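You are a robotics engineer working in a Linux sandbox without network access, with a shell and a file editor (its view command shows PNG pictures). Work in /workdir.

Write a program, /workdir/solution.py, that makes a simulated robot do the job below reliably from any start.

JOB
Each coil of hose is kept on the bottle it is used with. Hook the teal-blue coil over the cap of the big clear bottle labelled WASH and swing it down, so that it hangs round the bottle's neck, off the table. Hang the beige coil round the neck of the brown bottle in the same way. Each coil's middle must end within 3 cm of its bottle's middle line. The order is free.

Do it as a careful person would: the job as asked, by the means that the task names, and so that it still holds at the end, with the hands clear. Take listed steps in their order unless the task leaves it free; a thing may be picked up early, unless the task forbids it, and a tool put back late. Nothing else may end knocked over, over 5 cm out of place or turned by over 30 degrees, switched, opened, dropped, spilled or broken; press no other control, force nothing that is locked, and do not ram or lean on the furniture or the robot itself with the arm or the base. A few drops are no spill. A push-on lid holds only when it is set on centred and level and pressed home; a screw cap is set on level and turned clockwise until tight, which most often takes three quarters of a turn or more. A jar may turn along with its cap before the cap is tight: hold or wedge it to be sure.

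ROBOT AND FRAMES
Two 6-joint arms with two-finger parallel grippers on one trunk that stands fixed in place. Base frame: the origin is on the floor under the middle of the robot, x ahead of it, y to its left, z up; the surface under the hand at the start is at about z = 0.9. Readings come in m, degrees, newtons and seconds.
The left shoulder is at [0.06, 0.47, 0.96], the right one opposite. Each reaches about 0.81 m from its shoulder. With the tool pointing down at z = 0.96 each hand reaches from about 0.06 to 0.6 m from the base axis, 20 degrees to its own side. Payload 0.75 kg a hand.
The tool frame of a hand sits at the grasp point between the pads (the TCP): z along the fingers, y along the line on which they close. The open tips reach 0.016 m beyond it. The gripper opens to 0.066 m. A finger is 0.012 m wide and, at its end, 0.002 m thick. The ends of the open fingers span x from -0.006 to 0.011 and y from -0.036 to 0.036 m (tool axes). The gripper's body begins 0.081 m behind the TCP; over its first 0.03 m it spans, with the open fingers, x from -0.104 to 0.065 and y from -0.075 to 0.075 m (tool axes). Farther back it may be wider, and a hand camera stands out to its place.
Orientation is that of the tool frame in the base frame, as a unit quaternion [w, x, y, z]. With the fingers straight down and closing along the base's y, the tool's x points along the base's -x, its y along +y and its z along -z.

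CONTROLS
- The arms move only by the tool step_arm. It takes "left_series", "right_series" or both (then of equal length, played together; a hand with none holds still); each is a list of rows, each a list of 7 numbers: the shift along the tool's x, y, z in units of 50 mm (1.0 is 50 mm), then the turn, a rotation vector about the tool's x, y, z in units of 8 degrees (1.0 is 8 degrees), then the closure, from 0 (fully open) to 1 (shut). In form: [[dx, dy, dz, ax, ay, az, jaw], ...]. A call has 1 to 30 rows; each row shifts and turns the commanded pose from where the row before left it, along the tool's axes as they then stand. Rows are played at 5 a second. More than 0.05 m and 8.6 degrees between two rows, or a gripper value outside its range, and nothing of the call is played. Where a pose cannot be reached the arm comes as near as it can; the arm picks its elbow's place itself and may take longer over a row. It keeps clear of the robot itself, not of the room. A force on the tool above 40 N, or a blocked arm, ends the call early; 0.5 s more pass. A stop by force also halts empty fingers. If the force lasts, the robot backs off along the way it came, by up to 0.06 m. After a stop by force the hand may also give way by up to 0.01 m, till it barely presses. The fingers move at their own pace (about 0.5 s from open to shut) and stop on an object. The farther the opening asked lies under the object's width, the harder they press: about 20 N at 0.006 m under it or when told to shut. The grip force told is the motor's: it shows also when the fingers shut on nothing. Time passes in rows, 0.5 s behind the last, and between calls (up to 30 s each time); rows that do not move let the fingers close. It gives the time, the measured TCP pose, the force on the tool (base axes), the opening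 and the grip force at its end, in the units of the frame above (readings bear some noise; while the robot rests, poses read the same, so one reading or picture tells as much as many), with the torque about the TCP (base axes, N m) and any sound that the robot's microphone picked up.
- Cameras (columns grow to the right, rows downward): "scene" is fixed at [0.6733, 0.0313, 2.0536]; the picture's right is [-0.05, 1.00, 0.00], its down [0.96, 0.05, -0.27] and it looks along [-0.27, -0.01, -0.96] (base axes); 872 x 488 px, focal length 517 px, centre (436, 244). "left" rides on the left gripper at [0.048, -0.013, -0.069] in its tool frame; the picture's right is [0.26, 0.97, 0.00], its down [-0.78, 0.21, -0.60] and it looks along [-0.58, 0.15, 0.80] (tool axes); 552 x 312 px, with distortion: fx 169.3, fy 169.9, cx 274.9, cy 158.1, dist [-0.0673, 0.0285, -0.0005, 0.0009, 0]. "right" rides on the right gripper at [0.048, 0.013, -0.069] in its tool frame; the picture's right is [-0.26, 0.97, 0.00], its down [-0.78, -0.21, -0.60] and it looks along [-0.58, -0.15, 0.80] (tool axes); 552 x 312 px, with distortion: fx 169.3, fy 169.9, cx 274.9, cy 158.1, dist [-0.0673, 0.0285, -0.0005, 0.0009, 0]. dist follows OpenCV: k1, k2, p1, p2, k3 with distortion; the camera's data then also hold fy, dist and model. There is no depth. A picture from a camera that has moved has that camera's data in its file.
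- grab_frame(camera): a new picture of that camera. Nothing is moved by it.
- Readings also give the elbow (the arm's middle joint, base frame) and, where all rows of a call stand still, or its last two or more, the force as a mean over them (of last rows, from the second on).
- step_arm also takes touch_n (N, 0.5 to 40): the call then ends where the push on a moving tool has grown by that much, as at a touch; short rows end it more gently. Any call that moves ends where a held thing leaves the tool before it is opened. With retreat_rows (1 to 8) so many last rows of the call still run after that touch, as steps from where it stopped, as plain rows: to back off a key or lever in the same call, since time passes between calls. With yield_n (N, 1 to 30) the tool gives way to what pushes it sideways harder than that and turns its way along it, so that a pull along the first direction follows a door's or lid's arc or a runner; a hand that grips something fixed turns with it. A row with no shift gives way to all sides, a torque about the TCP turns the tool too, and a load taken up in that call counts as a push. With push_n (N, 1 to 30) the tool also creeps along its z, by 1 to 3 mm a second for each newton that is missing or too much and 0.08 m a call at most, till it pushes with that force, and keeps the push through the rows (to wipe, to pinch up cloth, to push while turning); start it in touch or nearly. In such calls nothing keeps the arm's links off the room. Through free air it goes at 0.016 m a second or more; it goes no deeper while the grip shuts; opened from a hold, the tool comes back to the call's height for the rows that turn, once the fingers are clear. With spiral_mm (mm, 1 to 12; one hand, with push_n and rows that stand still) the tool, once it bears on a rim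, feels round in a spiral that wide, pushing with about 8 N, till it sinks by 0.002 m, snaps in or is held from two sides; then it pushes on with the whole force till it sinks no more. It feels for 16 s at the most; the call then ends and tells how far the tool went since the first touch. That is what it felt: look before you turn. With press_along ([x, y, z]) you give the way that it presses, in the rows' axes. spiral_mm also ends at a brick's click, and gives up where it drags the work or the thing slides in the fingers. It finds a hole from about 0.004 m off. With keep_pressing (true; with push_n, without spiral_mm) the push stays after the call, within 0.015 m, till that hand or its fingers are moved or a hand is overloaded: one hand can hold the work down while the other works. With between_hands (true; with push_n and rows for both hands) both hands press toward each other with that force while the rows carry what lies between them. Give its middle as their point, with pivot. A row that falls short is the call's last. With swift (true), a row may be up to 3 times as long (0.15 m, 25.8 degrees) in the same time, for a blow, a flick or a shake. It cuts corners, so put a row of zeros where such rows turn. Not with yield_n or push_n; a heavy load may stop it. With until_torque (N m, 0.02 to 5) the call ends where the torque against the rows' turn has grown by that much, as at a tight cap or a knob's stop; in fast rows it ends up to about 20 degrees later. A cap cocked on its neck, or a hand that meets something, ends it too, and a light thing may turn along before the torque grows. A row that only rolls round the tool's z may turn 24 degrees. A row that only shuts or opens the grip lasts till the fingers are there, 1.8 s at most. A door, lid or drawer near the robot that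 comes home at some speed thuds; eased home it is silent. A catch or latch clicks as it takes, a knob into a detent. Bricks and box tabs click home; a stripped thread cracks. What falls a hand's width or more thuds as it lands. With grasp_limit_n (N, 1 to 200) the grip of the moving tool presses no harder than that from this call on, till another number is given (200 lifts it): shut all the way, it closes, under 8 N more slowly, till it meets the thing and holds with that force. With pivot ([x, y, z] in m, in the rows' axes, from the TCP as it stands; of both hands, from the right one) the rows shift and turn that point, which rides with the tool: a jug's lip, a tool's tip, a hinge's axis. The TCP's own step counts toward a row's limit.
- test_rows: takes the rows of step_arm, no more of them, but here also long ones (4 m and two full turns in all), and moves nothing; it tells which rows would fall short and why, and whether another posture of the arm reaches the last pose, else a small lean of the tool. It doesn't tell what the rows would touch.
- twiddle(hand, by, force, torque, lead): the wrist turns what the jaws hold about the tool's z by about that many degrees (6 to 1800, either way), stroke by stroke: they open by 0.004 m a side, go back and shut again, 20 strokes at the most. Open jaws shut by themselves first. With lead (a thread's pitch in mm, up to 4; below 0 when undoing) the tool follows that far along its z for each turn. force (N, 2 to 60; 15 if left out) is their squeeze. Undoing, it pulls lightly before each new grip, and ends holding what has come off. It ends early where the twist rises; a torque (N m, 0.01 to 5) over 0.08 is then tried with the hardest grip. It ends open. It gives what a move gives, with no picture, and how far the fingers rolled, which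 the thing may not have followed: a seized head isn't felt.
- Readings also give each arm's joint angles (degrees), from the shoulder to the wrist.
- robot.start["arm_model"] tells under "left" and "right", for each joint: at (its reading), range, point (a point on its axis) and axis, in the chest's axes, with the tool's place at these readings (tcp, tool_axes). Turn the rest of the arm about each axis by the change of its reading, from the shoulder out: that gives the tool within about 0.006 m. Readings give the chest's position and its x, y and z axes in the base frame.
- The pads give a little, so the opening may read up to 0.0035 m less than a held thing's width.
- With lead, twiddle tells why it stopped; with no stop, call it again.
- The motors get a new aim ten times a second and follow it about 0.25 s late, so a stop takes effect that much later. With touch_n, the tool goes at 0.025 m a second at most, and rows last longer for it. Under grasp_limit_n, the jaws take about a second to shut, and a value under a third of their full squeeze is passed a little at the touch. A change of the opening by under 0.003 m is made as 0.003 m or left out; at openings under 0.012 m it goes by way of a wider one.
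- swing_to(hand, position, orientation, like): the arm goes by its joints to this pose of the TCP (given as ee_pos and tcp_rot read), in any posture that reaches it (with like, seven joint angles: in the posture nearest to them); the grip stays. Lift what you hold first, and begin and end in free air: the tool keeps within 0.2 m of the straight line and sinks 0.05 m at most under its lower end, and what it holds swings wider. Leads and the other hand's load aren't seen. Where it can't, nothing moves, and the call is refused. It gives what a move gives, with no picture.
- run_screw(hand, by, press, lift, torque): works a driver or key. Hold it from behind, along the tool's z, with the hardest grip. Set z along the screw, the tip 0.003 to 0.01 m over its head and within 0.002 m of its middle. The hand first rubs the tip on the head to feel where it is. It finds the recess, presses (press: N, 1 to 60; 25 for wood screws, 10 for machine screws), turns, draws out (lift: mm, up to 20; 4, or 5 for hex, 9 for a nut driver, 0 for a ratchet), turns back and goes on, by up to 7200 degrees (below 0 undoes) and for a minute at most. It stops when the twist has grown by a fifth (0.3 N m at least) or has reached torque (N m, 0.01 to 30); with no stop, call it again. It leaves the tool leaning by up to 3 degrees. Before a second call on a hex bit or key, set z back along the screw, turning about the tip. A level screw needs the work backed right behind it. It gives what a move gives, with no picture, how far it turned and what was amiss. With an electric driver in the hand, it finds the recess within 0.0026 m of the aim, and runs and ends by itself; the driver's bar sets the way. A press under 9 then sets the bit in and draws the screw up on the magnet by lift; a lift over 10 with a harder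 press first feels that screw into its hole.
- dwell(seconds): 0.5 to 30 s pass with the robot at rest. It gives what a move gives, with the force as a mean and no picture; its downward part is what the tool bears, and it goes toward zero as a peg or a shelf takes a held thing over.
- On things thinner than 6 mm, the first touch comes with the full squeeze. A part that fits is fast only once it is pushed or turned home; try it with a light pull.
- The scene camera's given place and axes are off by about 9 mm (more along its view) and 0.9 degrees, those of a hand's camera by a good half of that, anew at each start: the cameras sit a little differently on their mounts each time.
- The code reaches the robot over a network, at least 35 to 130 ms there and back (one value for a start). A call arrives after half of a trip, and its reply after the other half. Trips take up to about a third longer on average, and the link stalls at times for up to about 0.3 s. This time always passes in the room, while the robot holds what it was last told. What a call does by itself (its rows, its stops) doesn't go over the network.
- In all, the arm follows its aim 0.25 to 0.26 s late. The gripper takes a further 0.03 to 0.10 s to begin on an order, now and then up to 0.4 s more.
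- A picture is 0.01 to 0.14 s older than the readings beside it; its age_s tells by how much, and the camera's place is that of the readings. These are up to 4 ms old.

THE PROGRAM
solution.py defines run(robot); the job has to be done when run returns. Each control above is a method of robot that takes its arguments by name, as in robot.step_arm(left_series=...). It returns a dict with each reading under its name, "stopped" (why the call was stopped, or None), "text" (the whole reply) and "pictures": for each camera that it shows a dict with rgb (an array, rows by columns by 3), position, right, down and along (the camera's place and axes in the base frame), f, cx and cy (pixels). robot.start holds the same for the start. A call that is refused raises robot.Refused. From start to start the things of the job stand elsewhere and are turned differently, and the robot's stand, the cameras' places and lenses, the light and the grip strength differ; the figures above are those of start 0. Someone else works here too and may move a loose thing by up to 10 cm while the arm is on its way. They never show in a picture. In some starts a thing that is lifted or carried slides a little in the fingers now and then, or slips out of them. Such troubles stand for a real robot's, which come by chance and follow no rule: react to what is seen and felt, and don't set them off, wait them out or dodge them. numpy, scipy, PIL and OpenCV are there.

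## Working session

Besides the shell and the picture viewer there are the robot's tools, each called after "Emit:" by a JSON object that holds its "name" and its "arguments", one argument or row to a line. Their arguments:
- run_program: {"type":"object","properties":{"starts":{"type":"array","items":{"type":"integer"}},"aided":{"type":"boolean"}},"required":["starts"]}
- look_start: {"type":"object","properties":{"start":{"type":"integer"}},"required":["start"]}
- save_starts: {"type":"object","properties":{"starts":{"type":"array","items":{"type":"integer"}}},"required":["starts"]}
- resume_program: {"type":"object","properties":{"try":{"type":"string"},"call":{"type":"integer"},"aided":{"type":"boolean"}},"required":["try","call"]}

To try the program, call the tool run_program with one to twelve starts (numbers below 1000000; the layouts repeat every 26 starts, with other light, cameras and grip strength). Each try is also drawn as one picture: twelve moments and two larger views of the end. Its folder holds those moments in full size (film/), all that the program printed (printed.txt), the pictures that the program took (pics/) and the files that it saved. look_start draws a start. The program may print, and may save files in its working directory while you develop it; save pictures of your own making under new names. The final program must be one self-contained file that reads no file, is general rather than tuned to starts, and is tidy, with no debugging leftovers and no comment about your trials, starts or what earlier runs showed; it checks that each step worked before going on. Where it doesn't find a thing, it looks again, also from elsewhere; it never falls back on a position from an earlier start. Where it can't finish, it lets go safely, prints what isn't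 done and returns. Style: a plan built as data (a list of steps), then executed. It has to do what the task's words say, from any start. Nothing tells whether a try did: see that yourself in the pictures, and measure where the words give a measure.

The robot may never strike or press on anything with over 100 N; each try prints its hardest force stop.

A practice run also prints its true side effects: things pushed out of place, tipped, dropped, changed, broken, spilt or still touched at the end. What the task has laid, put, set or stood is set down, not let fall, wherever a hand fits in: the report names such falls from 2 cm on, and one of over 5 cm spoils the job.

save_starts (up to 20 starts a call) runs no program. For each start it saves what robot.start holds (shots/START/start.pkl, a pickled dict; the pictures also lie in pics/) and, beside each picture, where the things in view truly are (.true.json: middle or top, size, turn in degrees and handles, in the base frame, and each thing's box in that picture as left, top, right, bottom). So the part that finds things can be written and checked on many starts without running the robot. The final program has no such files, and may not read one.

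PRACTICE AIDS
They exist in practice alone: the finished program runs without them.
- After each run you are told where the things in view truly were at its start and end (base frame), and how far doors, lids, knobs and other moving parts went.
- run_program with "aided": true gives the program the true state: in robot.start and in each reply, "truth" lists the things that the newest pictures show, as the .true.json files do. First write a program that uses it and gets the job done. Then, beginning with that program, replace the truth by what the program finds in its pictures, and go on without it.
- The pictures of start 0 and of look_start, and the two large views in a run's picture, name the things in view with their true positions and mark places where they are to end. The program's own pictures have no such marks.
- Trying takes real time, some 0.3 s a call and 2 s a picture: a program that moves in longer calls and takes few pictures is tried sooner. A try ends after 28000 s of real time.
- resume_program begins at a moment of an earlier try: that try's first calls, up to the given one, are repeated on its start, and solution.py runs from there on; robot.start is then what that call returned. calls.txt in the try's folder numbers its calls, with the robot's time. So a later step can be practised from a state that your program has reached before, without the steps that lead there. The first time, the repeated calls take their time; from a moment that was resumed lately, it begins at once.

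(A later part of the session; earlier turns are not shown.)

Emit:
{"name": "run_program", "arguments": {
  "starts": [3000,3001,3002,3003,3004,3005,3006,3007,3008,3009,3010,3011]
}}

```text
start 3000: the program ran to its end; ended at 187 s after 137 calls; force stops 0; side effects: none; picture: runs/032_start3000/film.png
truly, at the start (base frame, m): tied hose coil middle [0.604, 0.156, 0.913], turned -178.0 degrees; media bottle middle [0.301, 0.162, 1.004], turned 109.0 degrees; tied hose coil middle [0.42, -0.26, 0.913], turned -50.0 degrees; reagent bottle middle [0.375, -0.1, 1.01], turned 90.0 degrees; bottle cap middle [0.301, 0.162, 1.099], turned 109.0 degrees; beaker middle [0.564, 0.372, 0.94], turned -150.0 degrees; bottle cap middle [0.375, -0.101, 1.113], turned 90.0 degrees; record sheet middle [0.425, 0.725, 0.9], its own corners [[0.522, 0.879, 0.9], [0.312, 0.868, 0.9], [0.328, 0.571, 0.9], [0.538, 0.582, 0.9]], 100% lying open; note sheet middle [0.62, -0.42, 0.9], its own corners [[0.51, -0.354, 0.9], [0.52, -0.501, 0.9], [0.73, -0.486, 0.9], [0.72, -0.339, 0.9]], 100% lying open; retort stand middle [0.624, 0.402, 1.022], turned -90.0 degrees; upper stand clamp middle [0.704, 0.395, 1.075], slid to -0.0 (shut 0.0, open 0.06); paper towel middle [0.631, 0.578, 0.922], its own corners [[0.578, 0.538, 0.9], [0.584, 0.51, 0.947], [0.691, 0.631, 0.942], [0.686, 0.645, 0.908]], 24% lying open; pen middle [0.4, 0.791, 0.906], turned -170.0 degrees; lower stand clamp middle [0.704, 0.395, 1.025], slid to -0.0 (shut -0.07, open 0.01); sample cup middle [0.655, 0.525, 0.923], turned -90.0 degrees
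truly, at the end (base frame, m): tied hose coil middle [0.283, 0.172, 1.045], turned 136.0 degrees; media bottle middle [0.297, 0.166, 1.004], turned 111.0 degrees; tied hose coil middle [0.404, -0.106, 1.056], turned -105.0 degrees; reagent bottle middle [0.389, -0.104, 1.01], turned 89.0 degrees; bottle cap middle [0.389, -0.104, 1.113], turned 89.0 degrees; bottle cap middle [0.297, 0.166, 1.099], turned 111.0 degrees; beaker middle [0.564, 0.372, 0.94], turned -150.0 degrees; record sheet middle [0.425, 0.725, 0.9], its own corners [[0.522, 0.879, 0.9], [0.312, 0.868, 0.9], [0.328, 0.571, 0.9], [0.538, 0.582, 0.9]], 100% lying open; retort stand middle [0.624, 0.402, 1.022], turned -90.0 degrees; upper stand clamp middle [0.704, 0.395, 1.075], slid to -0.0 (shut 0.0, open 0.06); paper towel middle [0.631, 0.578, 0.922], its own corners [[0.578, 0.538, 0.9], [0.584, 0.51, 0.947], [0.691, 0.631, 0.942], [0.686, 0.645, 0.908]], 24% lying open; pen middle [0.4, 0.791, 0.906], turned -170.0 degrees; lower stand clamp middle [0.704, 0.395, 1.025], slid to -0.0 (shut -0.07, open 0.01); sample cup middle [0.655, 0.525, 0.923], turned -90.0 degrees
truly, parts that move: upper stand clamp slides from 0 (shut) to 60 (open) mm: -0 at the start, -0 to -0 on the way, -0 at the end; lower stand clamp slides from -70 (shut) to 10 (open) mm: -0 at the start, -0 to -0 on the way, -0 at the end; purge valve turns from 0 (shut) to 180 (open) degrees: 180 at the start, 180 to 180 on the way, 180 at the end; evaporator valve turns from 0 (shut) to 180 (open) degrees: 180 at the start, 180 to 180 on the way, 180 at the end; coater valve turns from 0 (shut) to 180 (open) degrees: 180 at the start, 180 to 180 on the way, 180 at the end; gas panel inlet valve turns from 0 (shut) to 180 (open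) degrees: 180 at the start, 180 to 180 on the way, 180 at the end
Done: the teal-blue coil hangs on the WASH bottle, 9 mm from its middle line.
Done: the beige coil hangs on the brown bottle, 15 mm from its middle line.

start 3001: the program ran to its end; ended at 157 s after 105 calls; force stops 0; side effects: none; picture: runs/032_start3001/film.png
truly, at the start (base frame, m): tied hose coil middle [0.651, 0.192, 0.913], turned 175.0 degrees; media bottle middle [0.502, 0.292, 1.004], turned -152.0 degrees; tied hose coil middle [0.58, -0.164, 0.913], turned 97.0 degrees; reagent bottle middle [0.441, 0.012, 1.01], turned -2.0 degrees; bottle cap middle [0.502, 0.292, 1.099], turned -152.0 degrees; beaker middle [0.664, 0.472, 0.94], turned -150.0 degrees
truly, at the end (base frame, m): tied hose coil middle [0.505, 0.278, 1.048], turned -157.0 degrees; media bottle middle [0.502, 0.292, 1.004], turned -152.0 degrees; tied hose coil middle [0.445, 0.001, 1.057], turned 128.0 degrees; reagent bottle middle [0.441, 0.012, 1.01], turned -2.0 degrees; bottle cap middle [0.502, 0.292, 1.099], turned -152.0 degrees; beaker middle [0.664, 0.472, 0.94], turned -150.0 degrees
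truly, parts that move: upper stand clamp slides from 0 (shut) to 60 (open) mm: -0 at the start, -0 to -0 on the way, -0 at the end; evaporator valve turns from 0 (shut) to 180 (open) degrees: 180 at the start, 180 to 180 on the way, 180 at the end; purge valve turns from 0 (shut) to 180 (open) degrees: 180 at the start, 180 to 180 on the way, 180 at the end; coater valve turns from 0 (shut) to 180 (open) degrees: 180 at the start, 180 to 180 on the way, 180 at the end; lower stand clamp slides from -70 (shut) to 10 (open) mm: -0 at the start, -0 to -0 on the way, -0 at the end
Done: the teal-blue coil hangs on the WASH bottle, 11 mm from its middle line.
Done: the beige coil hangs on the brown bottle, 13 mm from its middle line.

start 3002: the program ran to its end; ended at 129 s after 85 calls; force stops 0; side effects: none; picture: runs/032_start3002/film.png
truly, at the start (base frame, m): tied hose coil middle [0.522, 0.278, 0.913], turned -173.0 degrees; media bottle middle [0.407, 0.125, 1.004], turned -44.0 degrees; tied hose coil middle [0.524, -0.199, 0.913], turned -180.0 degrees; reagent bottle middle [0.441, -0.051, 1.01], turned 6.0 degrees; bottle cap middle [0.407, 0.125, 1.099], turned -44.0 degrees; record sheet middle [0.525, 0.725, 0.9], its own corners [[0.622, 0.879, 0.9], [0.412, 0.868, 0.9], [0.428, 0.571, 0.9], [0.638, 0.582, 0.9]], 100% lying open; beaker middle [0.664, 0.372, 0.94], turned -150.0 degrees; bottle cap middle [0.44, -0.051, 1.113], turned 6.0 degrees
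truly, at the end (base frame, m): tied hose coil middle [0.391, 0.118, 1.048], turned -132.0 degrees; media bottle middle [0.405, 0.124, 1.004], turned -43.0 degrees; tied hose coil middle [0.426, -0.052, 1.057], turned -158.0 degrees; reagent bottle middle [0.441, -0.051, 1.01], turned 6.0 degrees; bottle cap middle [0.405, 0.124, 1.099], turned -43.0 degrees; record sheet middle [0.525, 0.725, 0.9], its own corners [[0.622, 0.879, 0.9], [0.412, 0.868, 0.9], [0.428, 0.571, 0.9], [0.638, 0.582, 0.9]], 100% lying open; beaker middle [0.664, 0.372, 0.94], turned -150.0 degrees; bottle cap middle [0.44, -0.051, 1.113], turned 6.0 degrees
truly, parts that move: purge valve turns from 0 (shut) to 180 (open) degrees: 180 at the start, 180 to 180 on the way, 180 at the end; upper stand clamp slides from 0 (shut) to 60 (open) mm: -0 at the start, -0 to -0 on the way, -0 at the end; lower stand clamp slides from -70 (shut) to 10 (open) mm: -0 at the start, -0 to -0 on the way, -0 at the end
Done: the teal-blue coil hangs on the WASH bottle, 16 mm from its middle line.
Done: the beige coil hangs on the brown bottle, 14 mm from its middle line.

start 3003: the program ran to its end; ended at 137 s after 91 calls; force stops 0; side effects: none; picture: runs/032_start3003/film.png
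truly, at the start (base frame, m): tied hose coil middle [0.557, 0.148, 0.913], turned 8.0 degrees; media bottle middle [0.315, 0.204, 1.004], turned -29.0 degrees; tied hose coil middle [0.476, -0.236, 0.913], turned -151.0 degrees; reagent bottle middle [0.317, -0.075, 1.01], turned 179.0 degrees; bottle cap middle [0.315, 0.204, 1.099], turned -29.0 degrees; beaker middle [0.564, 0.372, 0.94], turned -150.0 degrees; record sheet middle [0.425, 0.725, 0.9], its own corners [[0.522, 0.879, 0.9], [0.312, 0.868, 0.9], [0.328, 0.571, 0.9], [0.538, 0.582, 0.9]], 100% lying open; bottle cap middle [0.318, -0.075, 1.113], turned 179.0 degrees; note sheet middle [0.62, -0.42, 0.9], its own corners [[0.51, -0.354, 0.9], [0.52, -0.501, 0.9], [0.73, -0.486, 0.9], [0.72, -0.339, 0.9]], 100% lying open; retort stand middle [0.624, 0.402, 1.022], turned -90.0 degrees; upper stand clamp middle [0.704, 0.395, 1.075], slid to -0.0 (shut 0.0, open 0.06); pen middle [0.4, 0.791, 0.906], turned -170.0 degrees; paper towel middle [0.631, 0.578, 0.922], its own corners [[0.578, 0.538, 0.9], [0.584, 0.51, 0.947], [0.691, 0.631, 0.942], [0.686, 0.645, 0.908]], 24% lying open; sample cup middle [0.655, 0.525, 0.923], turned -90.0 degrees; lower stand clamp middle [0.704, 0.395, 1.025], slid to -0.0 (shut -0.07, open 0.01)
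truly, at the end (base frame, m): tied hose coil middle [0.302, 0.202, 1.044], turned -4.0 degrees; media bottle middle [0.315, 0.204, 1.004], turned -29.0 degrees; tied hose coil middle [0.331, -0.077, 1.057], turned -109.0 degrees; reagent bottle middle [0.317, -0.075, 1.01], turned 179.0 degrees; bottle cap middle [0.315, 0.204, 1.099], turned -29.0 degrees; beaker middle [0.564, 0.372, 0.94], turned -150.0 degrees; record sheet middle [0.425, 0.725, 0.9], its own corners [[0.522, 0.879, 0.9], [0.312, 0.868, 0.9], [0.328, 0.571, 0.9], [0.538, 0.582, 0.9]], 100% lying open; bottle cap middle [0.318, -0.075, 1.113], turned 179.0 degrees; retort stand middle [0.624, 0.402, 1.022], turned -90.0 degrees; note sheet middle [0.62, -0.42, 0.9], its own corners [[0.51, -0.354, 0.9], [0.52, -0.501, 0.9], [0.73, -0.486, 0.9], [0.72, -0.339, 0.9]], 100% lying open; paper towel middle [0.631, 0.578, 0.922], its own corners [[0.578, 0.538, 0.9], [0.584, 0.51, 0.947], [0.691, 0.631, 0.942], [0.686, 0.645, 0.908]], 24% lying open; upper stand clamp middle [0.704, 0.395, 1.075], slid to -0.0 (shut 0.0, open 0.06); sample cup middle [0.655, 0.525, 0.923], turned -90.0 degrees; lower stand clamp middle [0.704, 0.395, 1.025], slid to -0.0 (shut -0.07, open 0.01)
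truly, parts that move: upper stand clamp slides from 0 (shut) to 60 (open) mm: -0 at the start, -0 to -0 on the way, -0 at the end; lower stand clamp slides from -70 (shut) to 10 (open) mm: -0 at the start, -0 to -0 on the way, -0 at the end; evaporator valve turns from 0 (shut) to 180 (open) degrees: 180 at the start, 180 to 180 on the way, 180 at the end; coater valve turns from 0 (shut) to 180 (open) degrees: 180 at the start, 180 to 180 on the way, 180 at the end
Done: the teal-blue coil hangs on the WASH bottle, 13 mm from its middle line.
Done: the beige coil hangs on the brown bottle, 13 mm from its middle line.

start 3004: the program ran to its end; ended at 129 s after 84 calls; force stops 0; side effects: none; picture: runs/032_start3004/film.png
truly, at the start (base frame, m): tied hose coil middle [0.566, 0.132, 0.913], turned -173.0 degrees; media bottle middle [0.375, 0.159, 1.004], turned -178.0 degrees; tied hose coil middle [0.469, -0.238, 0.913], turned 150.0 degrees; reagent bottle middle [0.478, -0.036, 1.01], turned 29.0 degrees; bottle cap middle [0.375, 0.159, 1.099], turned -178.0 degrees; beaker middle [0.614, 0.372, 0.94], turned -150.0 degrees; record sheet middle [0.475, 0.725, 0.9], its own corners [[0.572, 0.879, 0.9], [0.362, 0.868, 0.9], [0.378, 0.571, 0.9], [0.588, 0.582, 0.9]], 100% lying open; pen middle [0.45, 0.791, 0.906], turned -170.0 degrees
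truly, at the end (base frame, m): tied hose coil middle [0.364, 0.157, 1.044], turned -151.0 degrees; media bottle middle [0.375, 0.157, 1.004], turned -178.0 degrees; tied hose coil middle [0.463, -0.026, 1.057], turned 83.0 degrees; reagent bottle middle [0.476, -0.034, 1.01], turned 30.0 degrees; bottle cap middle [0.375, 0.157, 1.099], turned -178.0 degrees; beaker middle [0.614, 0.372, 0.94], turned -150.0 degrees; record sheet middle [0.475, 0.725, 0.9], its own corners [[0.572, 0.879, 0.9], [0.362, 0.868, 0.9], [0.378, 0.571, 0.9], [0.588, 0.582, 0.9]], 100% lying open; pen middle [0.45, 0.791, 0.906], turned -170.0 degrees
truly, parts that move: evaporator valve turns from 0 (shut) to 180 (open) degrees: 180 at the start, 180 to 180 on the way, 180 at the end; coater valve turns from 0 (shut) to 180 (open) degrees: 180 at the start, 180 to 180 on the way, 180 at the end; upper stand clamp slides from 0 (shut) to 60 (open) mm: -0 at the start, -0 to -0 on the way, -0 at the end; lower stand clamp slides from -70 (shut) to 10 (open) mm: -0 at the start, -0 to -0 on the way, -0 at the end
Done: the teal-blue coil hangs on the WASH bottle, 13 mm from its middle line.
Done: the beige coil hangs on the brown bottle, 15 mm from its middle line.

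start 3005: the program ran to its end; ended at 147 s after 98 calls; force stops 0; side effects: none; picture: runs/032_start3005/film.png
truly, at the start (base frame, m): tied hose coil middle [0.63, 0.138, 0.913], turned -6.0 degrees; media bottle middle [0.459, 0.033, 1.004], turned 30.0 degrees; tied hose coil middle [0.464, -0.316, 0.913], turned -33.0 degrees; reagent bottle middle [0.458, -0.141, 1.01], turned -11.0 degrees; bottle cap middle [0.457, -0.141, 1.113], turned -11.0 degrees; record sheet middle [0.475, 0.675, 0.9], its own corners [[0.572, 0.829, 0.9], [0.362, 0.818, 0.9], [0.378, 0.521, 0.9], [0.588, 0.532, 0.9]], 100% lying open; pen middle [0.45, 0.741, 0.906], turned -170.0 degrees; beaker middle [0.614, 0.322, 0.94], turned -150.0 degrees
truly, at the end (base frame, m): tied hose coil middle [0.469, 0.047, 1.045], turned -36.0 degrees; media bottle middle [0.461, 0.035, 1.004], turned 30.0 degrees; tied hose coil middle [0.472, -0.145, 1.056], turned -77.0 degrees; reagent bottle middle [0.458, -0.141, 1.01], turned -11.0 degrees; bottle cap middle [0.457, -0.141, 1.113], turned -11.0 degrees; record sheet middle [0.475, 0.675, 0.9], its own corners [[0.572, 0.829, 0.9], [0.362, 0.818, 0.9], [0.378, 0.521, 0.9], [0.588, 0.532, 0.9]], 100% lying open; pen middle [0.45, 0.741, 0.906], turned -170.0 degrees; beaker middle [0.614, 0.322, 0.94], turned -150.0 degrees
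truly, parts that move: evaporator valve turns from 0 (shut) to 180 (open) degrees: 180 at the start, 180 to 180 on the way, 180 at the end; coater valve turns from 0 (shut) to 180 (open) degrees: 180 at the start, 180 to 180 on the way, 180 at the end; purge valve turns from 0 (shut) to 180 (open) degrees: 180 at the start, 180 to 180 on the way, 180 at the end; upper stand clamp slides from 0 (shut) to 60 (open) mm: -0 at the start, -0 to -0 on the way, -0 at the end; lower stand clamp slides from -70 (shut) to 10 (open) mm: -0 at the start, -0 to -0 on the way, -0 at the end; gas panel inlet valve turns from 0 (shut) to 180 (open) degrees: 180 at the start, 180 to 180 on the way, 180 at the end
Done: the teal-blue coil hangs on the WASH bottle, 13 mm from its middle line.
Done: the beige coil hangs on the brown bottle, 12 mm from its middle line.

start 3006: the program ran to its end; ended at 138 s after 86 calls; force stops 0; side effects: none; picture: runs/032_start3006/film.png
truly, at the start (base frame, m): tied hose coil middle [0.612, 0.183, 0.913], turned -41.0 degrees; media bottle middle [0.348, 0.135, 1.004], turned 32.0 degrees; tied hose coil middle [0.357, -0.211, 0.913], turned 140.0 degrees; reagent bottle middle [0.318, -0.04, 1.01], turned 118.0 degrees; bottle cap middle [0.348, 0.135, 1.099], turned 32.0 degrees; beaker middle [0.564, 0.372, 0.94], turned -150.0 degrees; record sheet middle [0.425, 0.725, 0.9], its own corners [[0.522, 0.879, 0.9], [0.312, 0.868, 0.9], [0.328, 0.571, 0.9], [0.538, 0.582, 0.9]], 100% lying open; note sheet middle [0.62, -0.42, 0.9], its own corners [[0.51, -0.354, 0.9], [0.52, -0.501, 0.9], [0.73, -0.486, 0.9], [0.72, -0.339, 0.9]], 100% lying open; retort stand middle [0.624, 0.402, 1.022], turned -90.0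 degrees; pen middle [0.4, 0.791, 0.906], turned -170.0 degrees; upper stand clamp middle [0.704, 0.395, 1.075], slid to -0.0 (shut 0.0, open 0.06); paper towel middle [0.631, 0.578, 0.922], its own corners [[0.578, 0.538, 0.9], [0.584, 0.51, 0.947], [0.691, 0.631, 0.942], [0.686, 0.645, 0.908]], 24% lying open; sample cup middle [0.655, 0.525, 0.923], turned -90.0 degrees; bottle cap middle [0.318, -0.041, 1.113], turned 118.0 degrees; lower stand clamp middle [0.704, 0.395, 1.025], slid to -0.0 (shut -0.07, open 0.01)
truly, at the end (base frame, m): tied hose coil middle [0.342, 0.128, 1.05], turned -61.0 degrees; media bottle middle [0.349, 0.134, 1.004], turned 31.0 degrees; tied hose coil middle [0.33, -0.038, 1.057], turned 81.0 degrees; reagent bottle middle [0.318, -0.04, 1.01], turned 118.0 degrees; bottle cap middle [0.349, 0.134, 1.099], turned 31.0 degrees; beaker middle [0.564, 0.372, 0.94], turned -150.0 degrees; record sheet middle [0.425, 0.725, 0.9], its own corners [[0.522, 0.879, 0.9], [0.312, 0.868, 0.9], [0.328, 0.571, 0.9], [0.538, 0.582, 0.9]], 100% lying open; note sheet middle [0.62, -0.42, 0.9], its own corners [[0.51, -0.354, 0.9], [0.52, -0.501, 0.9], [0.73, -0.486, 0.9], [0.72, -0.339, 0.9]], 100% lying open; retort stand middle [0.624, 0.402, 1.022], turned -90.0 degrees; pen middle [0.4, 0.791, 0.906], turned -170.0 degrees; upper stand clamp middle [0.704, 0.395, 1.075], slid to -0.0 (shut 0.0, open 0.06); paper towel middle [0.631, 0.578, 0.922], its own corners [[0.578, 0.538, 0.9], [0.584, 0.51, 0.947], [0.691, 0.631, 0.942], [0.686, 0.645, 0.908]], 24% lying open; sample cup middle [0.655, 0.525, 0.923], turned -90.0 degrees; bottle cap middle [0.318, -0.041, 1.113], turned 118.0 degrees; lower stand clamp middle [0.704, 0.395, 1.025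], slid to -0.0 (shut -0.07, open 0.01)
truly, parts that move: upper stand clamp slides from 0 (shut) to 60 (open) mm: -0 at the start, -0 to -0 on the way, -0 at the end; lower stand clamp slides from -70 (shut) to 10 (open) mm: -0 at the start, -0 to -0 on the way, -0 at the end; evaporator valve turns from 0 (shut) to 180 (open) degrees: 180 at the start, 180 to 180 on the way, 180 at the end; coater valve turns from 0 (shut) to 180 (open) degrees: 180 at the start, 180 to 180 on the way, 180 at the end; purge valve turns from 0 (shut) to 180 (open) degrees: 180 at the start, 180 to 180 on the way, 180 at the end
Done: the teal-blue coil hangs on the WASH bottle, 12 mm from its middle line.
Done: the beige coil hangs on the brown bottle, 12 mm from its middle line.

start 3007: the program ran to its end; ended at 164 s after 105 calls; force stops 0; side effects: none; picture: runs/032_start3007/film.png
truly, at the start (base frame, m): tied hose coil middle [0.565, -0.037, 0.913], turned 50.0 degrees; media bottle middle [0.376, 0.017, 1.004], turned -167.0 degrees; tied hose coil middle [0.55, -0.27, 0.913], turned -90.0 degrees; reagent bottle middle [0.394, -0.271, 1.01], turned -53.0 degrees; bottle cap middle [0.394, -0.27, 1.113], turned -53.0 degrees; record sheet middle [0.475, 0.625, 0.9], its own corners [[0.572, 0.779, 0.9], [0.362, 0.768, 0.9], [0.378, 0.471, 0.9], [0.588, 0.482, 0.9]], 100% lying open; beaker middle [0.614, 0.272, 0.94], turned -150.0 degrees; paper towel middle [0.681, 0.478, 0.922], its own corners [[0.628, 0.438, 0.9], [0.634, 0.41, 0.947], [0.741, 0.531, 0.942], [0.736, 0.545, 0.908]], 24% lying open
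truly, at the end (base frame, m): tied hose coil middle [0.39, 0.004, 1.046], turned 86.0 degrees; media bottle middle [0.38, 0.014, 1.004], turned -166.0 degrees; tied hose coil middle [0.378, -0.264, 1.057], turned -134.0 degrees; reagent bottle middle [0.393, -0.269, 1.01], turned -53.0 degrees; bottle cap middle [0.392, -0.269, 1.113], turned -53.0 degrees; record sheet middle [0.475, 0.625, 0.9], its own corners [[0.572, 0.779, 0.9], [0.362, 0.768, 0.9], [0.378, 0.471, 0.9], [0.588, 0.482, 0.9]], 100% lying open; beaker middle [0.614, 0.272, 0.94], turned -150.0 degrees; paper towel middle [0.681, 0.478, 0.922], its own corners [[0.628, 0.438, 0.9], [0.634, 0.41, 0.947], [0.741, 0.531, 0.942], [0.736, 0.545, 0.908]], 24% lying open
truly, parts that move: coater valve turns from 0 (shut) to 180 (open) degrees: 180 at the start, 180 to 180 on the way, 180 at the end; evaporator valve turns from 0 (shut) to 180 (open) degrees: 180 at the start, 180 to 180 on the way, 180 at the end; purge valve turns from 0 (shut) to 180 (open) degrees: 180 at the start, 180 to 180 on the way, 180 at the end
Done: the teal-blue coil hangs on the WASH bottle, 16 mm from its middle line.
Done: the beige coil hangs on the brown bottle, 15 mm from its middle line.

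start 3008: the program ran to its end; ended at 133 s after 88 calls; force stops 0; side effects: none; picture: runs/032_start3008/film.png
truly, at the start (base frame, m): tied hose coil middle [0.514, 0.073, 0.913], turned -100.0 degrees; media bottle middle [0.352, 0.099, 1.004], turned -75.0 degrees; tied hose coil middle [0.375, -0.214, 0.913], turned -63.0 degrees; reagent bottle middle [0.37, -0.07, 1.01], turned -90.0 degrees; beaker middle [0.564, 0.372, 0.94], turned -150.0 degrees; bottle cap middle [0.352, 0.099, 1.099], turned -75.0 degrees; record sheet middle [0.425, 0.725, 0.9], its own corners [[0.522, 0.879, 0.9], [0.312, 0.868, 0.9], [0.328, 0.571, 0.9], [0.538, 0.582, 0.9]], 100% lying open; bottle cap middle [0.37, -0.069, 1.113], turned -90.0 degrees; note sheet middle [0.62, -0.42, 0.9], its own corners [[0.51, -0.354, 0.9], [0.52, -0.501, 0.9], [0.73, -0.486, 0.9], [0.72, -0.339, 0.9]], 100% lying open; retort stand middle [0.624, 0.402, 1.022], turned -90.0 degrees; upper stand clamp middle [0.704, 0.395, 1.075], slid to -0.0 (shut 0.0, open 0.06); pen middle [0.4, 0.791, 0.906], turned -170.0 degrees; paper towel middle [0.631, 0.578, 0.922], its own corners [[0.578, 0.538, 0.9], [0.584, 0.51, 0.947], [0.691, 0.631, 0.942], [0.686, 0.645, 0.908]], 24% lying open; sample cup middle [0.655, 0.525, 0.923], turned -90.0 degrees; lower stand clamp middle [0.704, 0.395, 1.025], slid to -0.0 (shut -0.07, open 0.01)
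truly, at the end (base frame, m): tied hose coil middle [0.34, 0.095, 1.044], turned -60.0 degrees; media bottle middle [0.351, 0.098, 1.004], turned -75.0 degrees; tied hose coil middle [0.381, -0.072, 1.058], turned -122.0 degrees; reagent bottle middle [0.37, -0.07, 1.01], turned -90.0 degrees; beaker middle [0.564, 0.372, 0.94], turned -150.0 degrees; bottle cap middle [0.351, 0.098, 1.099], turned -75.0 degrees; bottle cap middle [0.37, -0.069, 1.113], turned -90.0 degrees; note sheet middle [0.62, -0.42, 0.9], its own corners [[0.51, -0.354, 0.9], [0.52, -0.501, 0.9], [0.73, -0.486, 0.9], [0.72, -0.339, 0.9]], 100% lying open; retort stand middle [0.624, 0.402, 1.022], turned -90.0 degrees; upper stand clamp middle [0.704, 0.395, 1.075], slid to -0.0 (shut 0.0, open 0.06); lower stand clamp middle [0.704, 0.395, 1.025], slid to -0.0 (shut -0.07, open 0.01)
truly, parts that move: upper stand clamp slides from 0 (shut) to 60 (open) mm: -0 at the start, -0 to -0 on the way, -0 at the end; lower stand clamp slides from -70 (shut) to 10 (open) mm: -0 at the start, -0 to -0 on the way, -0 at the end; coater valve turns from 0 (shut) to 180 (open) degrees: 180 at the start, 180 to 180 on the way, 180 at the end; evaporator valve turns from 0 (shut) to 180 (open) degrees: 180 at the start, 180 to 180 on the way, 180 at the end; purge valve turns from 0 (shut) to 180 (open) degrees: 180 at the start, 180 to 180 on the way, 180 at the end
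Done: the teal-blue coil hangs on the WASH bottle, 12 mm from its middle line.
Done: the beige coil hangs on the brown bottle, 10 mm from its middle line.

start 3009: the program ran to its end; ended at 126 s after 84 calls; force stops 0; side effects: none; picture: runs/032_start3009/film.png
truly, at the start (base frame, m): tied hose coil middle [0.528, 0.195, 0.913], turned 83.0 degrees; media bottle middle [0.297, 0.112, 1.004], turned 7.0 degrees; tied hose coil middle [0.395, -0.247, 0.913], turned 95.0 degrees; reagent bottle middle [0.298, -0.057, 1.01], turned -163.0 degrees; beaker middle [0.564, 0.372, 0.94], turned -150.0 degrees; bottle cap middle [0.297, 0.112, 1.099], turned 7.0 degrees; record sheet middle [0.425, 0.725, 0.9], its own corners [[0.522, 0.879, 0.9], [0.312, 0.868, 0.9], [0.328, 0.571, 0.9], [0.538, 0.582, 0.9]], 100% lying open; note sheet middle [0.62, -0.42, 0.9], its own corners [[0.51, -0.354, 0.9], [0.52, -0.501, 0.9], [0.73, -0.486, 0.9], [0.72, -0.339, 0.9]], 100% lying open; retort stand middle [0.624, 0.402, 1.022], turned -90.0 degrees; bottle cap middle [0.299, -0.057, 1.113], turned -163.0 degrees; upper stand clamp middle [0.704, 0.395, 1.075], slid to -0.0 (shut 0.0, open 0.06); paper towel middle [0.631, 0.578, 0.922], its own corners [[0.578, 0.538, 0.9], [0.584, 0.51, 0.947], [0.691, 0.631, 0.942], [0.686, 0.645, 0.908]], 24% lying open; pen middle [0.4, 0.791, 0.906], turned -170.0 degrees; sample cup middle [0.655, 0.525, 0.923], turned -90.0 degrees; lower stand clamp middle [0.704, 0.395, 1.025], slid to -0.0 (shut -0.07, open 0.01)
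truly, at the end (base frame, m): tied hose coil middle [0.279, 0.116, 1.048], turned 55.0 degrees; media bottle middle [0.295, 0.112, 1.004], turned 8.0 degrees; tied hose coil middle [0.31, -0.055, 1.057], turned 56.0 degrees; reagent bottle middle [0.298, -0.057, 1.01], turned -163.0 degrees; beaker middle [0.564, 0.372, 0.94], turned -150.0 degrees; bottle cap middle [0.295, 0.112, 1.099], turned 8.0 degrees; record sheet middle [0.425, 0.725, 0.9], its own corners [[0.522, 0.879, 0.9], [0.312, 0.868, 0.9], [0.328, 0.571, 0.9], [0.538, 0.582, 0.9]], 100% lying open; note sheet middle [0.62, -0.42, 0.9], its own corners [[0.51, -0.354, 0.9], [0.52, -0.501, 0.9], [0.73, -0.486, 0.9], [0.72, -0.339, 0.9]], 100% lying open; bottle cap middle [0.299, -0.057, 1.113], turned -163.0 degrees; retort stand middle [0.624, 0.402, 1.022], turned -90.0 degrees
truly, parts that move: upper stand clamp slides from 0 (shut) to 60 (open) mm: -0 at the start, -0 to -0 on the way, -0 at the end; lower stand clamp slides from -70 (shut) to 10 (open) mm: -0 at the start, -0 to -0 on the way, -0 at the end
Done: the teal-blue coil hangs on the WASH bottle, 16 mm from its middle line.
Done: the beige coil hangs on the brown bottle, 12 mm from its middle line.

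start 3010: the program ran to its end; ended at 154 s after 96 calls; force stops 0; side effects: none; picture: runs/032_start3010/film.png
truly, at the start (base frame, m): tied hose coil middle [0.573, 0.111, 0.913], turned -172.0 degrees; media bottle middle [0.366, 0.039, 1.004], turned -30.0 degrees; tied hose coil middle [0.518, -0.283, 0.913], turned 24.0 degrees; reagent bottle middle [0.346, -0.119, 1.01], turned -25.0 degrees; bottle cap middle [0.345, -0.119, 1.113], turned -25.0 degrees; record sheet middle [0.475, 0.675, 0.9], its own corners [[0.572, 0.829, 0.9], [0.362, 0.818, 0.9], [0.378, 0.521, 0.9], [0.588, 0.532, 0.9]], 100% lying open; pen middle [0.45, 0.741, 0.906], turned -170.0 degrees; beaker middle [0.614, 0.322, 0.94], turned -150.0 degrees; bottle cap middle [0.366, 0.039, 1.099], turned -30.0 degrees
truly, at the end (base frame, m): tied hose coil middle [0.354, 0.037, 1.044], turned 174.0 degrees; media bottle middle [0.366, 0.039, 1.004], turned -30.0 degrees; tied hose coil middle [0.349, -0.105, 1.057], turned 28.0 degrees; reagent bottle middle [0.346, -0.119, 1.01], turned -25.0 degrees; bottle cap middle [0.345, -0.119, 1.113], turned -25.0 degrees; record sheet middle [0.475, 0.675, 0.9], its own corners [[0.572, 0.829, 0.9], [0.362, 0.818, 0.9], [0.378, 0.521, 0.9], [0.588, 0.532, 0.9]], 100% lying open; beaker middle [0.614, 0.322, 0.94], turned -150.0 degrees; bottle cap middle [0.366, 0.039, 1.099], turned -30.0 degrees; paper towel middle [0.681, 0.528, 0.922], its own corners [[0.628, 0.488, 0.9], [0.634, 0.46, 0.947], [0.741, 0.581, 0.942], [0.736, 0.595, 0.908]], 24% lying open
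truly, parts that move: evaporator valve turns from 0 (shut) to 180 (open) degrees: 180 at the start, 180 to 180 on the way, 180 at the end; coater valve turns from 0 (shut) to 180 (open) degrees: 180 at the start, 180 to 180 on the way, 180 at the end; purge valve turns from 0 (shut) to 180 (open) degrees: 180 at the start, 180 to 180 on the way, 180 at the end; upper stand clamp slides from 0 (shut) to 60 (open) mm: -0 at the start, -0 to -0 on the way, -0 at the end; lower stand clamp slides from -70 (shut) to 10 (open) mm: -0 at the start, -0 to -0 on the way, -0 at the end
Done: the teal-blue coil hangs on the WASH bottle, 14 mm from its middle line.
Done: the beige coil hangs on the brown bottle, 14 mm from its middle line.

start 3011: the program ran to its end; ended at 131 s after 90 calls; force stops 0; side effects: none; picture: runs/032_start3011/film.png
truly, at the start (base frame, m): tied hose coil middle [0.393, 0.182, 0.913], turned 8.0 degrees; media bottle middle [0.381, 0.022, 1.004], turned 99.0 degrees; tied hose coil middle [0.502, -0.252, 0.913], turned -174.0 degrees; reagent bottle middle [0.336, -0.17, 1.01], turned 41.0 degrees; bottle cap middle [0.335, -0.17, 1.113], turned 41.0 degrees; beaker middle [0.564, 0.372, 0.94], turned -150.0 degrees; record sheet middle [0.425, 0.725, 0.9], its own corners [[0.522, 0.879, 0.9], [0.312, 0.868, 0.9], [0.328, 0.571, 0.9], [0.538, 0.582, 0.9]], 100% lying open; note sheet middle [0.62, -0.42, 0.9], its own corners [[0.51, -0.354, 0.9], [0.52, -0.501, 0.9], [0.73, -0.486, 0.9], [0.72, -0.339, 0.9]], 100% lying open; retort stand middle [0.624, 0.402, 1.022], turned -90.0 degrees; upper stand clamp middle [0.704, 0.395, 1.075], slid to -0.0 (shut 0.0, open 0.06); pen middle [0.4, 0.791, 0.906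], turned -170.0 degrees; paper towel middle [0.631, 0.578, 0.922], its own corners [[0.578, 0.538, 0.9], [0.584, 0.51, 0.947], [0.691, 0.631, 0.942], [0.686, 0.645, 0.908]], 24% lying open; sample cup middle [0.655, 0.525, 0.923], turned -90.0 degrees; lower stand clamp middle [0.704, 0.395, 1.025], slid to -0.0 (shut -0.07, open 0.01)
truly, at the end (base frame, m): tied hose coil middle [0.372, 0.023, 1.042], turned 77.0 degrees; media bottle middle [0.381, 0.022, 1.004], turned 99.0 degrees; tied hose coil middle [0.35, -0.172, 1.056], turned -134.0 degrees; reagent bottle middle [0.336, -0.17, 1.01], turned 41.0 degrees; bottle cap middle [0.335, -0.17, 1.113], turned 41.0 degrees; beaker middle [0.564, 0.372, 0.94], turned -150.0 degrees; record sheet middle [0.425, 0.725, 0.9], its own corners [[0.522, 0.879, 0.9], [0.312, 0.868, 0.9], [0.328, 0.571, 0.9], [0.538, 0.582, 0.9]], 100% lying open; note sheet middle [0.62, -0.42, 0.9], its own corners [[0.51, -0.354, 0.9], [0.52, -0.501, 0.9], [0.73, -0.486, 0.9], [0.72, -0.339, 0.9]], 100% lying open; retort stand middle [0.624, 0.402, 1.022], turned -90.0 degrees; upper stand clamp middle [0.704, 0.395, 1.075], slid to -0.0 (shut 0.0, open 0.06); paper towel middle [0.631, 0.578, 0.922], its own corners [[0.578, 0.538, 0.9], [0.584, 0.51, 0.947], [0.691, 0.631, 0.942], [0.686, 0.645, 0.908]], 24% lying open; pen middle [0.4, 0.791, 0.906], turned -170.0 degrees; sample cup middle [0.655, 0.525, 0.923], turned -90.0 degrees; lower stand clamp middle [0.704, 0.395, 1.025], slid to -0.0 (shut -0.07, open 0.01)
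truly, parts that move: upper stand clamp slides from 0 (shut) to 60 (open) mm: -0 at the start, -0 to -0 on the way, -0 at the end; lower stand clamp slides from -70 (shut) to 10 (open) mm: -0 at the start, -0 to -0 on the way, -0 at the end; coater valve turns from 0 (shut) to 180 (open) degrees: 180 at the start, 180 to 180 on the way, 180 at the end; purge valve turns from 0 (shut) to 180 (open) degrees: 180 at the start, 180 to 180 on the way, 180 at the end; evaporator valve turns from 0 (shut) to 180 (open) degrees: 180 at the start, 180 to 180 on the way, 180 at the end
Done: the teal-blue coil hangs on the WASH bottle, 9 mm from its middle line.
Done: the beige coil hangs on the brown bottle, 12 mm from its middle line.
```

```bash
cd /workdir && cat runs/032_start3000/printed.txt; ls runs/032_start3000/film; cat runs/032_start3000/calls.txt | cut -c1-160 | sed -n 1,140p
python - <<'E'
import glob, cv2, numpy as np
ims=[]
for s in range(3000,3012):
    f=sorted(glob.glob(f'runs/032_start{s}/film/11_*.png'))
    im=cv2.imread(f[0]); im=cv2.resize(im,(480,int(480*im.shape[0]/im.shape[1])))
    cv2.putText(im,str(s),(5,20),0,0.7,(0,0,255),2); ims.append(im)
cv2.imwrite('tmp/end_3000.png',np.vstack([np.hstack(ims[i:i+4]) for i in range(0,12,4)]))
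E
```

```text
Done: the teal-blue coil hangs on the WASH bottle, 9 mm from its middle line.
Done: the beige coil hangs on the brown bottle, 15 mm from its middle line.
00_0s.png
01_8s.png
02_28s.png
03_43s.png
04_64s.png
05_86s.png
06_104s.png
07_118s.png
08_145s.png
09_170s.png
10_187s.png
11_187s.png
1 0.3 s grab_frame
2 2.4 s step_arm
3 2.5 s grab_frame
4 2.8 s grab_frame
5 5.5 s step_arm
6 5.6 s grab_frame
7 6.0 s grab_frame
8 7.9 s step_arm
9 8.0 s grab_frame
10 8.3 s grab_frame
11 11.1 s step_arm
12 13.2 s step_arm
13 13.3 s grab_frame
14 13.8 s grab_frame
15 16.0 s step_arm
16 19.2 s step_arm
17 19.3 s grab_frame
18 19.4 s grab_frame
19 22.8 s step_arm
20 26.2 s step_arm
21 27.2 s step_arm
22 27.3 s grab_frame
23 27.5 s grab_frame
24 31.2 s step_arm
25 32.5 s step_arm
26 39.4 s step_arm
27 39.5 s grab_frame
28 42.8 s step_arm
29 42.9 s grab_frame
30 43.0 s grab_frame
31 45.1 s step_arm
32 46.5 s step_arm
33 46.6 s grab_frame
34 46.7 s grab_frame
35 48.2 s step_arm
36 49.4 s step_arm
37 51.2 s step_arm
38 53.0 s step_arm
39 54.2 s step_arm
40 54.3 s grab_frame
41 54.5 s grab_frame
42 60.0 s step_arm
43 61.0 s step_arm
44 61.0 s grab_frame
45 61.3 s grab_frame
46 63.3 s step_arm
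47 63.4 s grab_frame
48 63.6 s grab_frame
49 65.0 s step_arm
50 67.6 s step_arm
51 68.5 s step_arm
52 68.6 s grab_frame
53 68.9 s grab_frame
54 73.9 s step_arm
55 75.3 s step_arm
56 80.3 s step_arm
57 86.5 s step_arm
58 86.5 s grab_frame
59 88.8 s step_arm
60 88.9 s grab_frame
61 89.5 s grab_frame
62 92.2 s step_arm
63 92.3 s grab_frame
64 92.8 s grab_frame
65 93.0 s grab_frame
66 96.7 s step_arm
67 98.0 s step_arm
68 102.0 s step_arm
69 103.0 s step_arm
70 104.0 s step_arm
71 104.1 s grab_frame
72 108.0 s step_arm
73 109.0 s step_arm
74 109.1 s grab_frame
75 109.2 s grab_frame
76 110.7 s step_arm
77 111.9 s step_arm
78 112.9 s step_arm
79 113.9 s step_arm
80 115.5 s step_arm
81 116.5 s step_arm
82 117.5 s step_arm
83 117.6 s grab_frame
84 117.7 s grab_frame
85 119.2 s step_arm
86 120.4 s step_arm
87 121.7 s step_arm
88 123.5 s step_arm
89 124.8 s step_arm
90 124.9 s grab_frame
91 125.1 s grab_frame
92 130.3 s step_arm
93 131.3 s step_arm
94 132.3 s step_arm
95 133.4 s step_arm
96 133.5 s grab_frame
97 133.7 s grab_frame
98 135.6 s step_arm
99 136.6 s step_arm
100 137.6 s step_arm
101 137.7 s grab_frame
102 138.0 s grab_frame
103 139.1 s step_arm
104 141.7 s step_arm
105 143.1 s step_arm
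106 144.1 s step_arm
107 145.1 s step_arm
108 145.2 s grab_frame
109 145.4 s grab_frame
110 150.5 s step_arm
111 151.5 s step_arm
112 152.9 s step_arm
113 158.1 s step_arm
114 159.3 s step_arm
115 165.8 s step_arm
116 166.8 s step_arm
117 166.8 s grab_frame
118 169.0 s step_arm
119 169.1 s grab_frame
120 170.0 s grab_frame
121 172.7 s step_arm
122 173.7 s step_arm
123 173.8 s grab_frame
124 174.4 s grab_frame
125 176.3 s step_arm
126 176.4 s grab_frame
127 176.8 s grab_frame
128 179.7 s step_arm
129 181.8 s step_arm
130 181.9 s grab_frame
131 182.5 s grab_frame
132 185.3 s step_arm
133 186.3 s step_arm
134 186.3 s grab_frame
135 186.8 s grab_frame
136 187.0 s grab_frame
137 187.3 s grab_frame
```

View /workdir/tmp/end_3000.png

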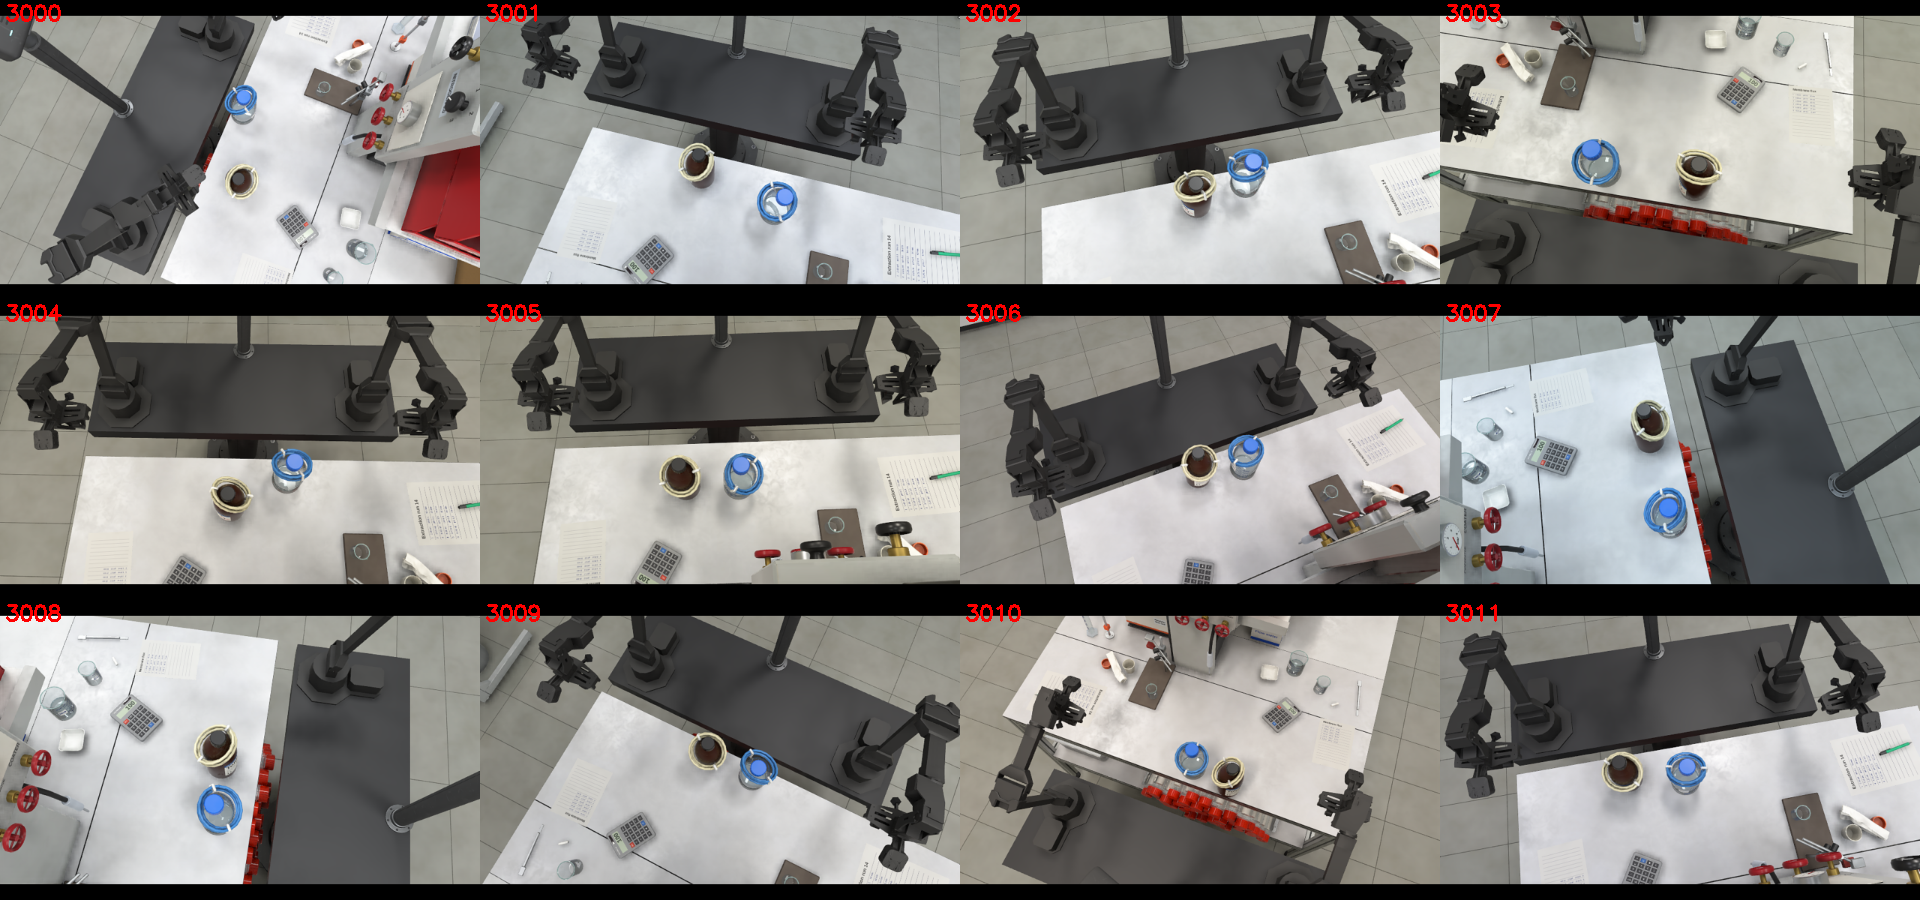

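View /workdir/runs/032_start3000/film.png

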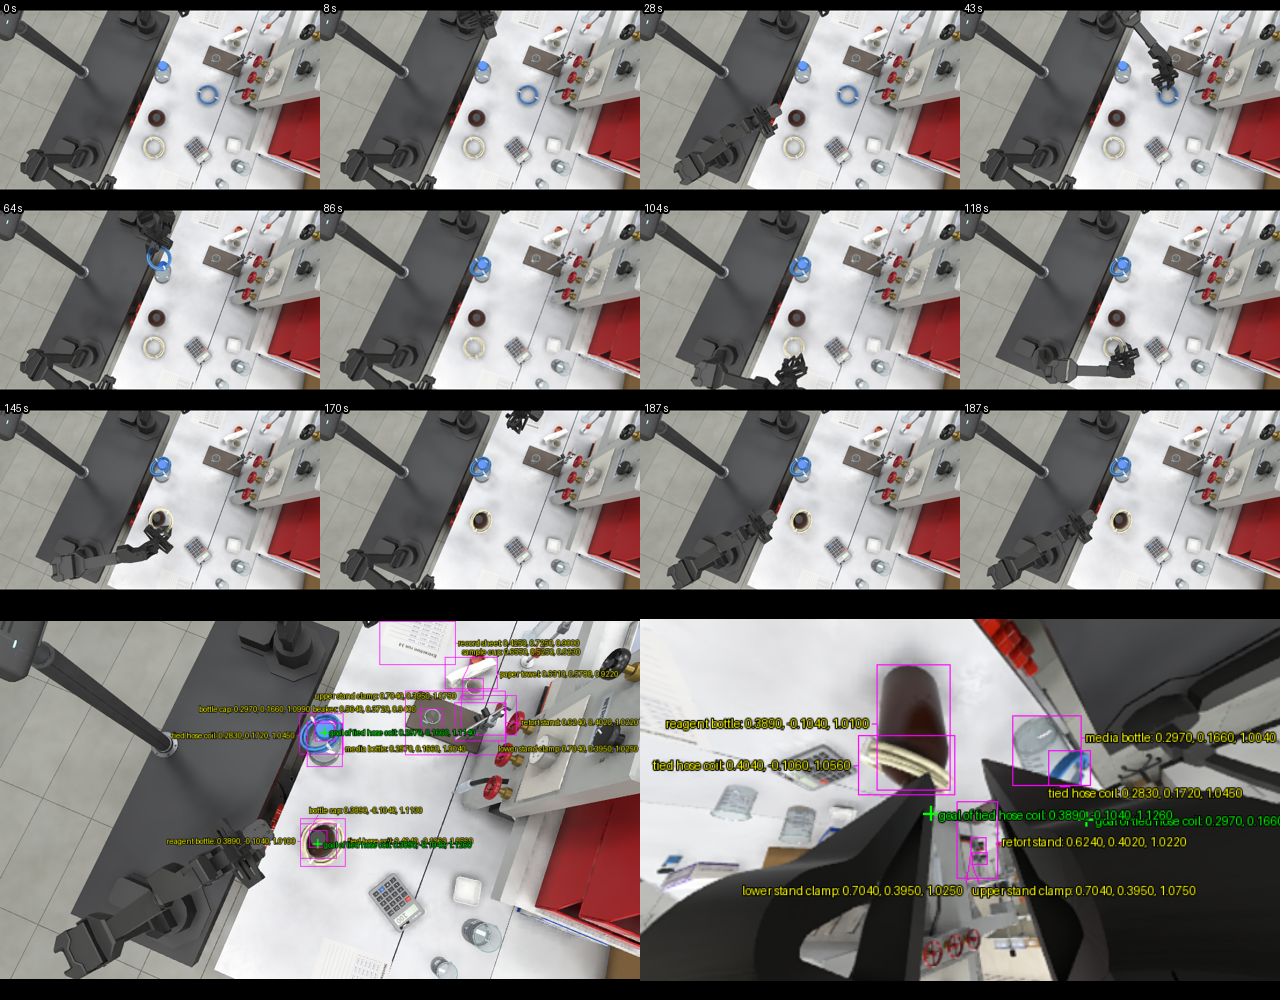

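```bash
cd /workdir && ls runs/032_start3000/pics | head -30; python - <<'E'
import cv2, numpy as np, glob
for s in range(3000,3012):
    f=sorted(glob.glob(f'runs/032_start{s}/pics/*scene.png'))[0]
    im=cv2.imread(f); print(s, f, (im.min(2)>=250).mean().round(3))
E
grep -n "dazzled" solution.py
```

```text
000_left.json
000_left.png
000_right.json
000_right.png
000_scene.json
000_scene.png
001_scene.json
001_scene.png
003_left.json
003_left.png
004_scene.json
004_scene.png
006_left.json
006_left.png
007_scene.json
007_scene.png
009_left.json
009_left.png
010_scene.json
010_scene.png
013_right.json
013_right.png
015_scene.json
015_scene.png
019_left.json
019_left.png
020_scene.json
020_scene.png
025_right.json
025_right.png
3000 runs/032_start3000/pics/000_scene.png 0.29
3001 runs/032_start3001/pics/000_scene.png 0.001
3002 runs/032_start3002/pics/000_scene.png 0.004
3003 runs/032_start3003/pics/000_scene.png 0.002
3004 runs/032_start3004/pics/000_scene.png 0.007
3005 runs/032_start3005/pics/000_scene.png 0.002
3006 runs/032_start3006/pics/000_scene.png 0.001
3007 runs/032_start3007/pics/000_scene.png 0.0
3008 runs/032_start3008/pics/000_scene.png 0.0
3009 runs/032_start3009/pics/000_scene.png 0.0
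3010 runs/032_start3010/pics/000_scene.png 0.0
3011 runs/032_start3011/pics/000_scene.png 0.001
810:        self.dazzled = np.mean(scene["rgb"].min(2) > 246) > DAZZLING
889:        if self.dazzled:
```

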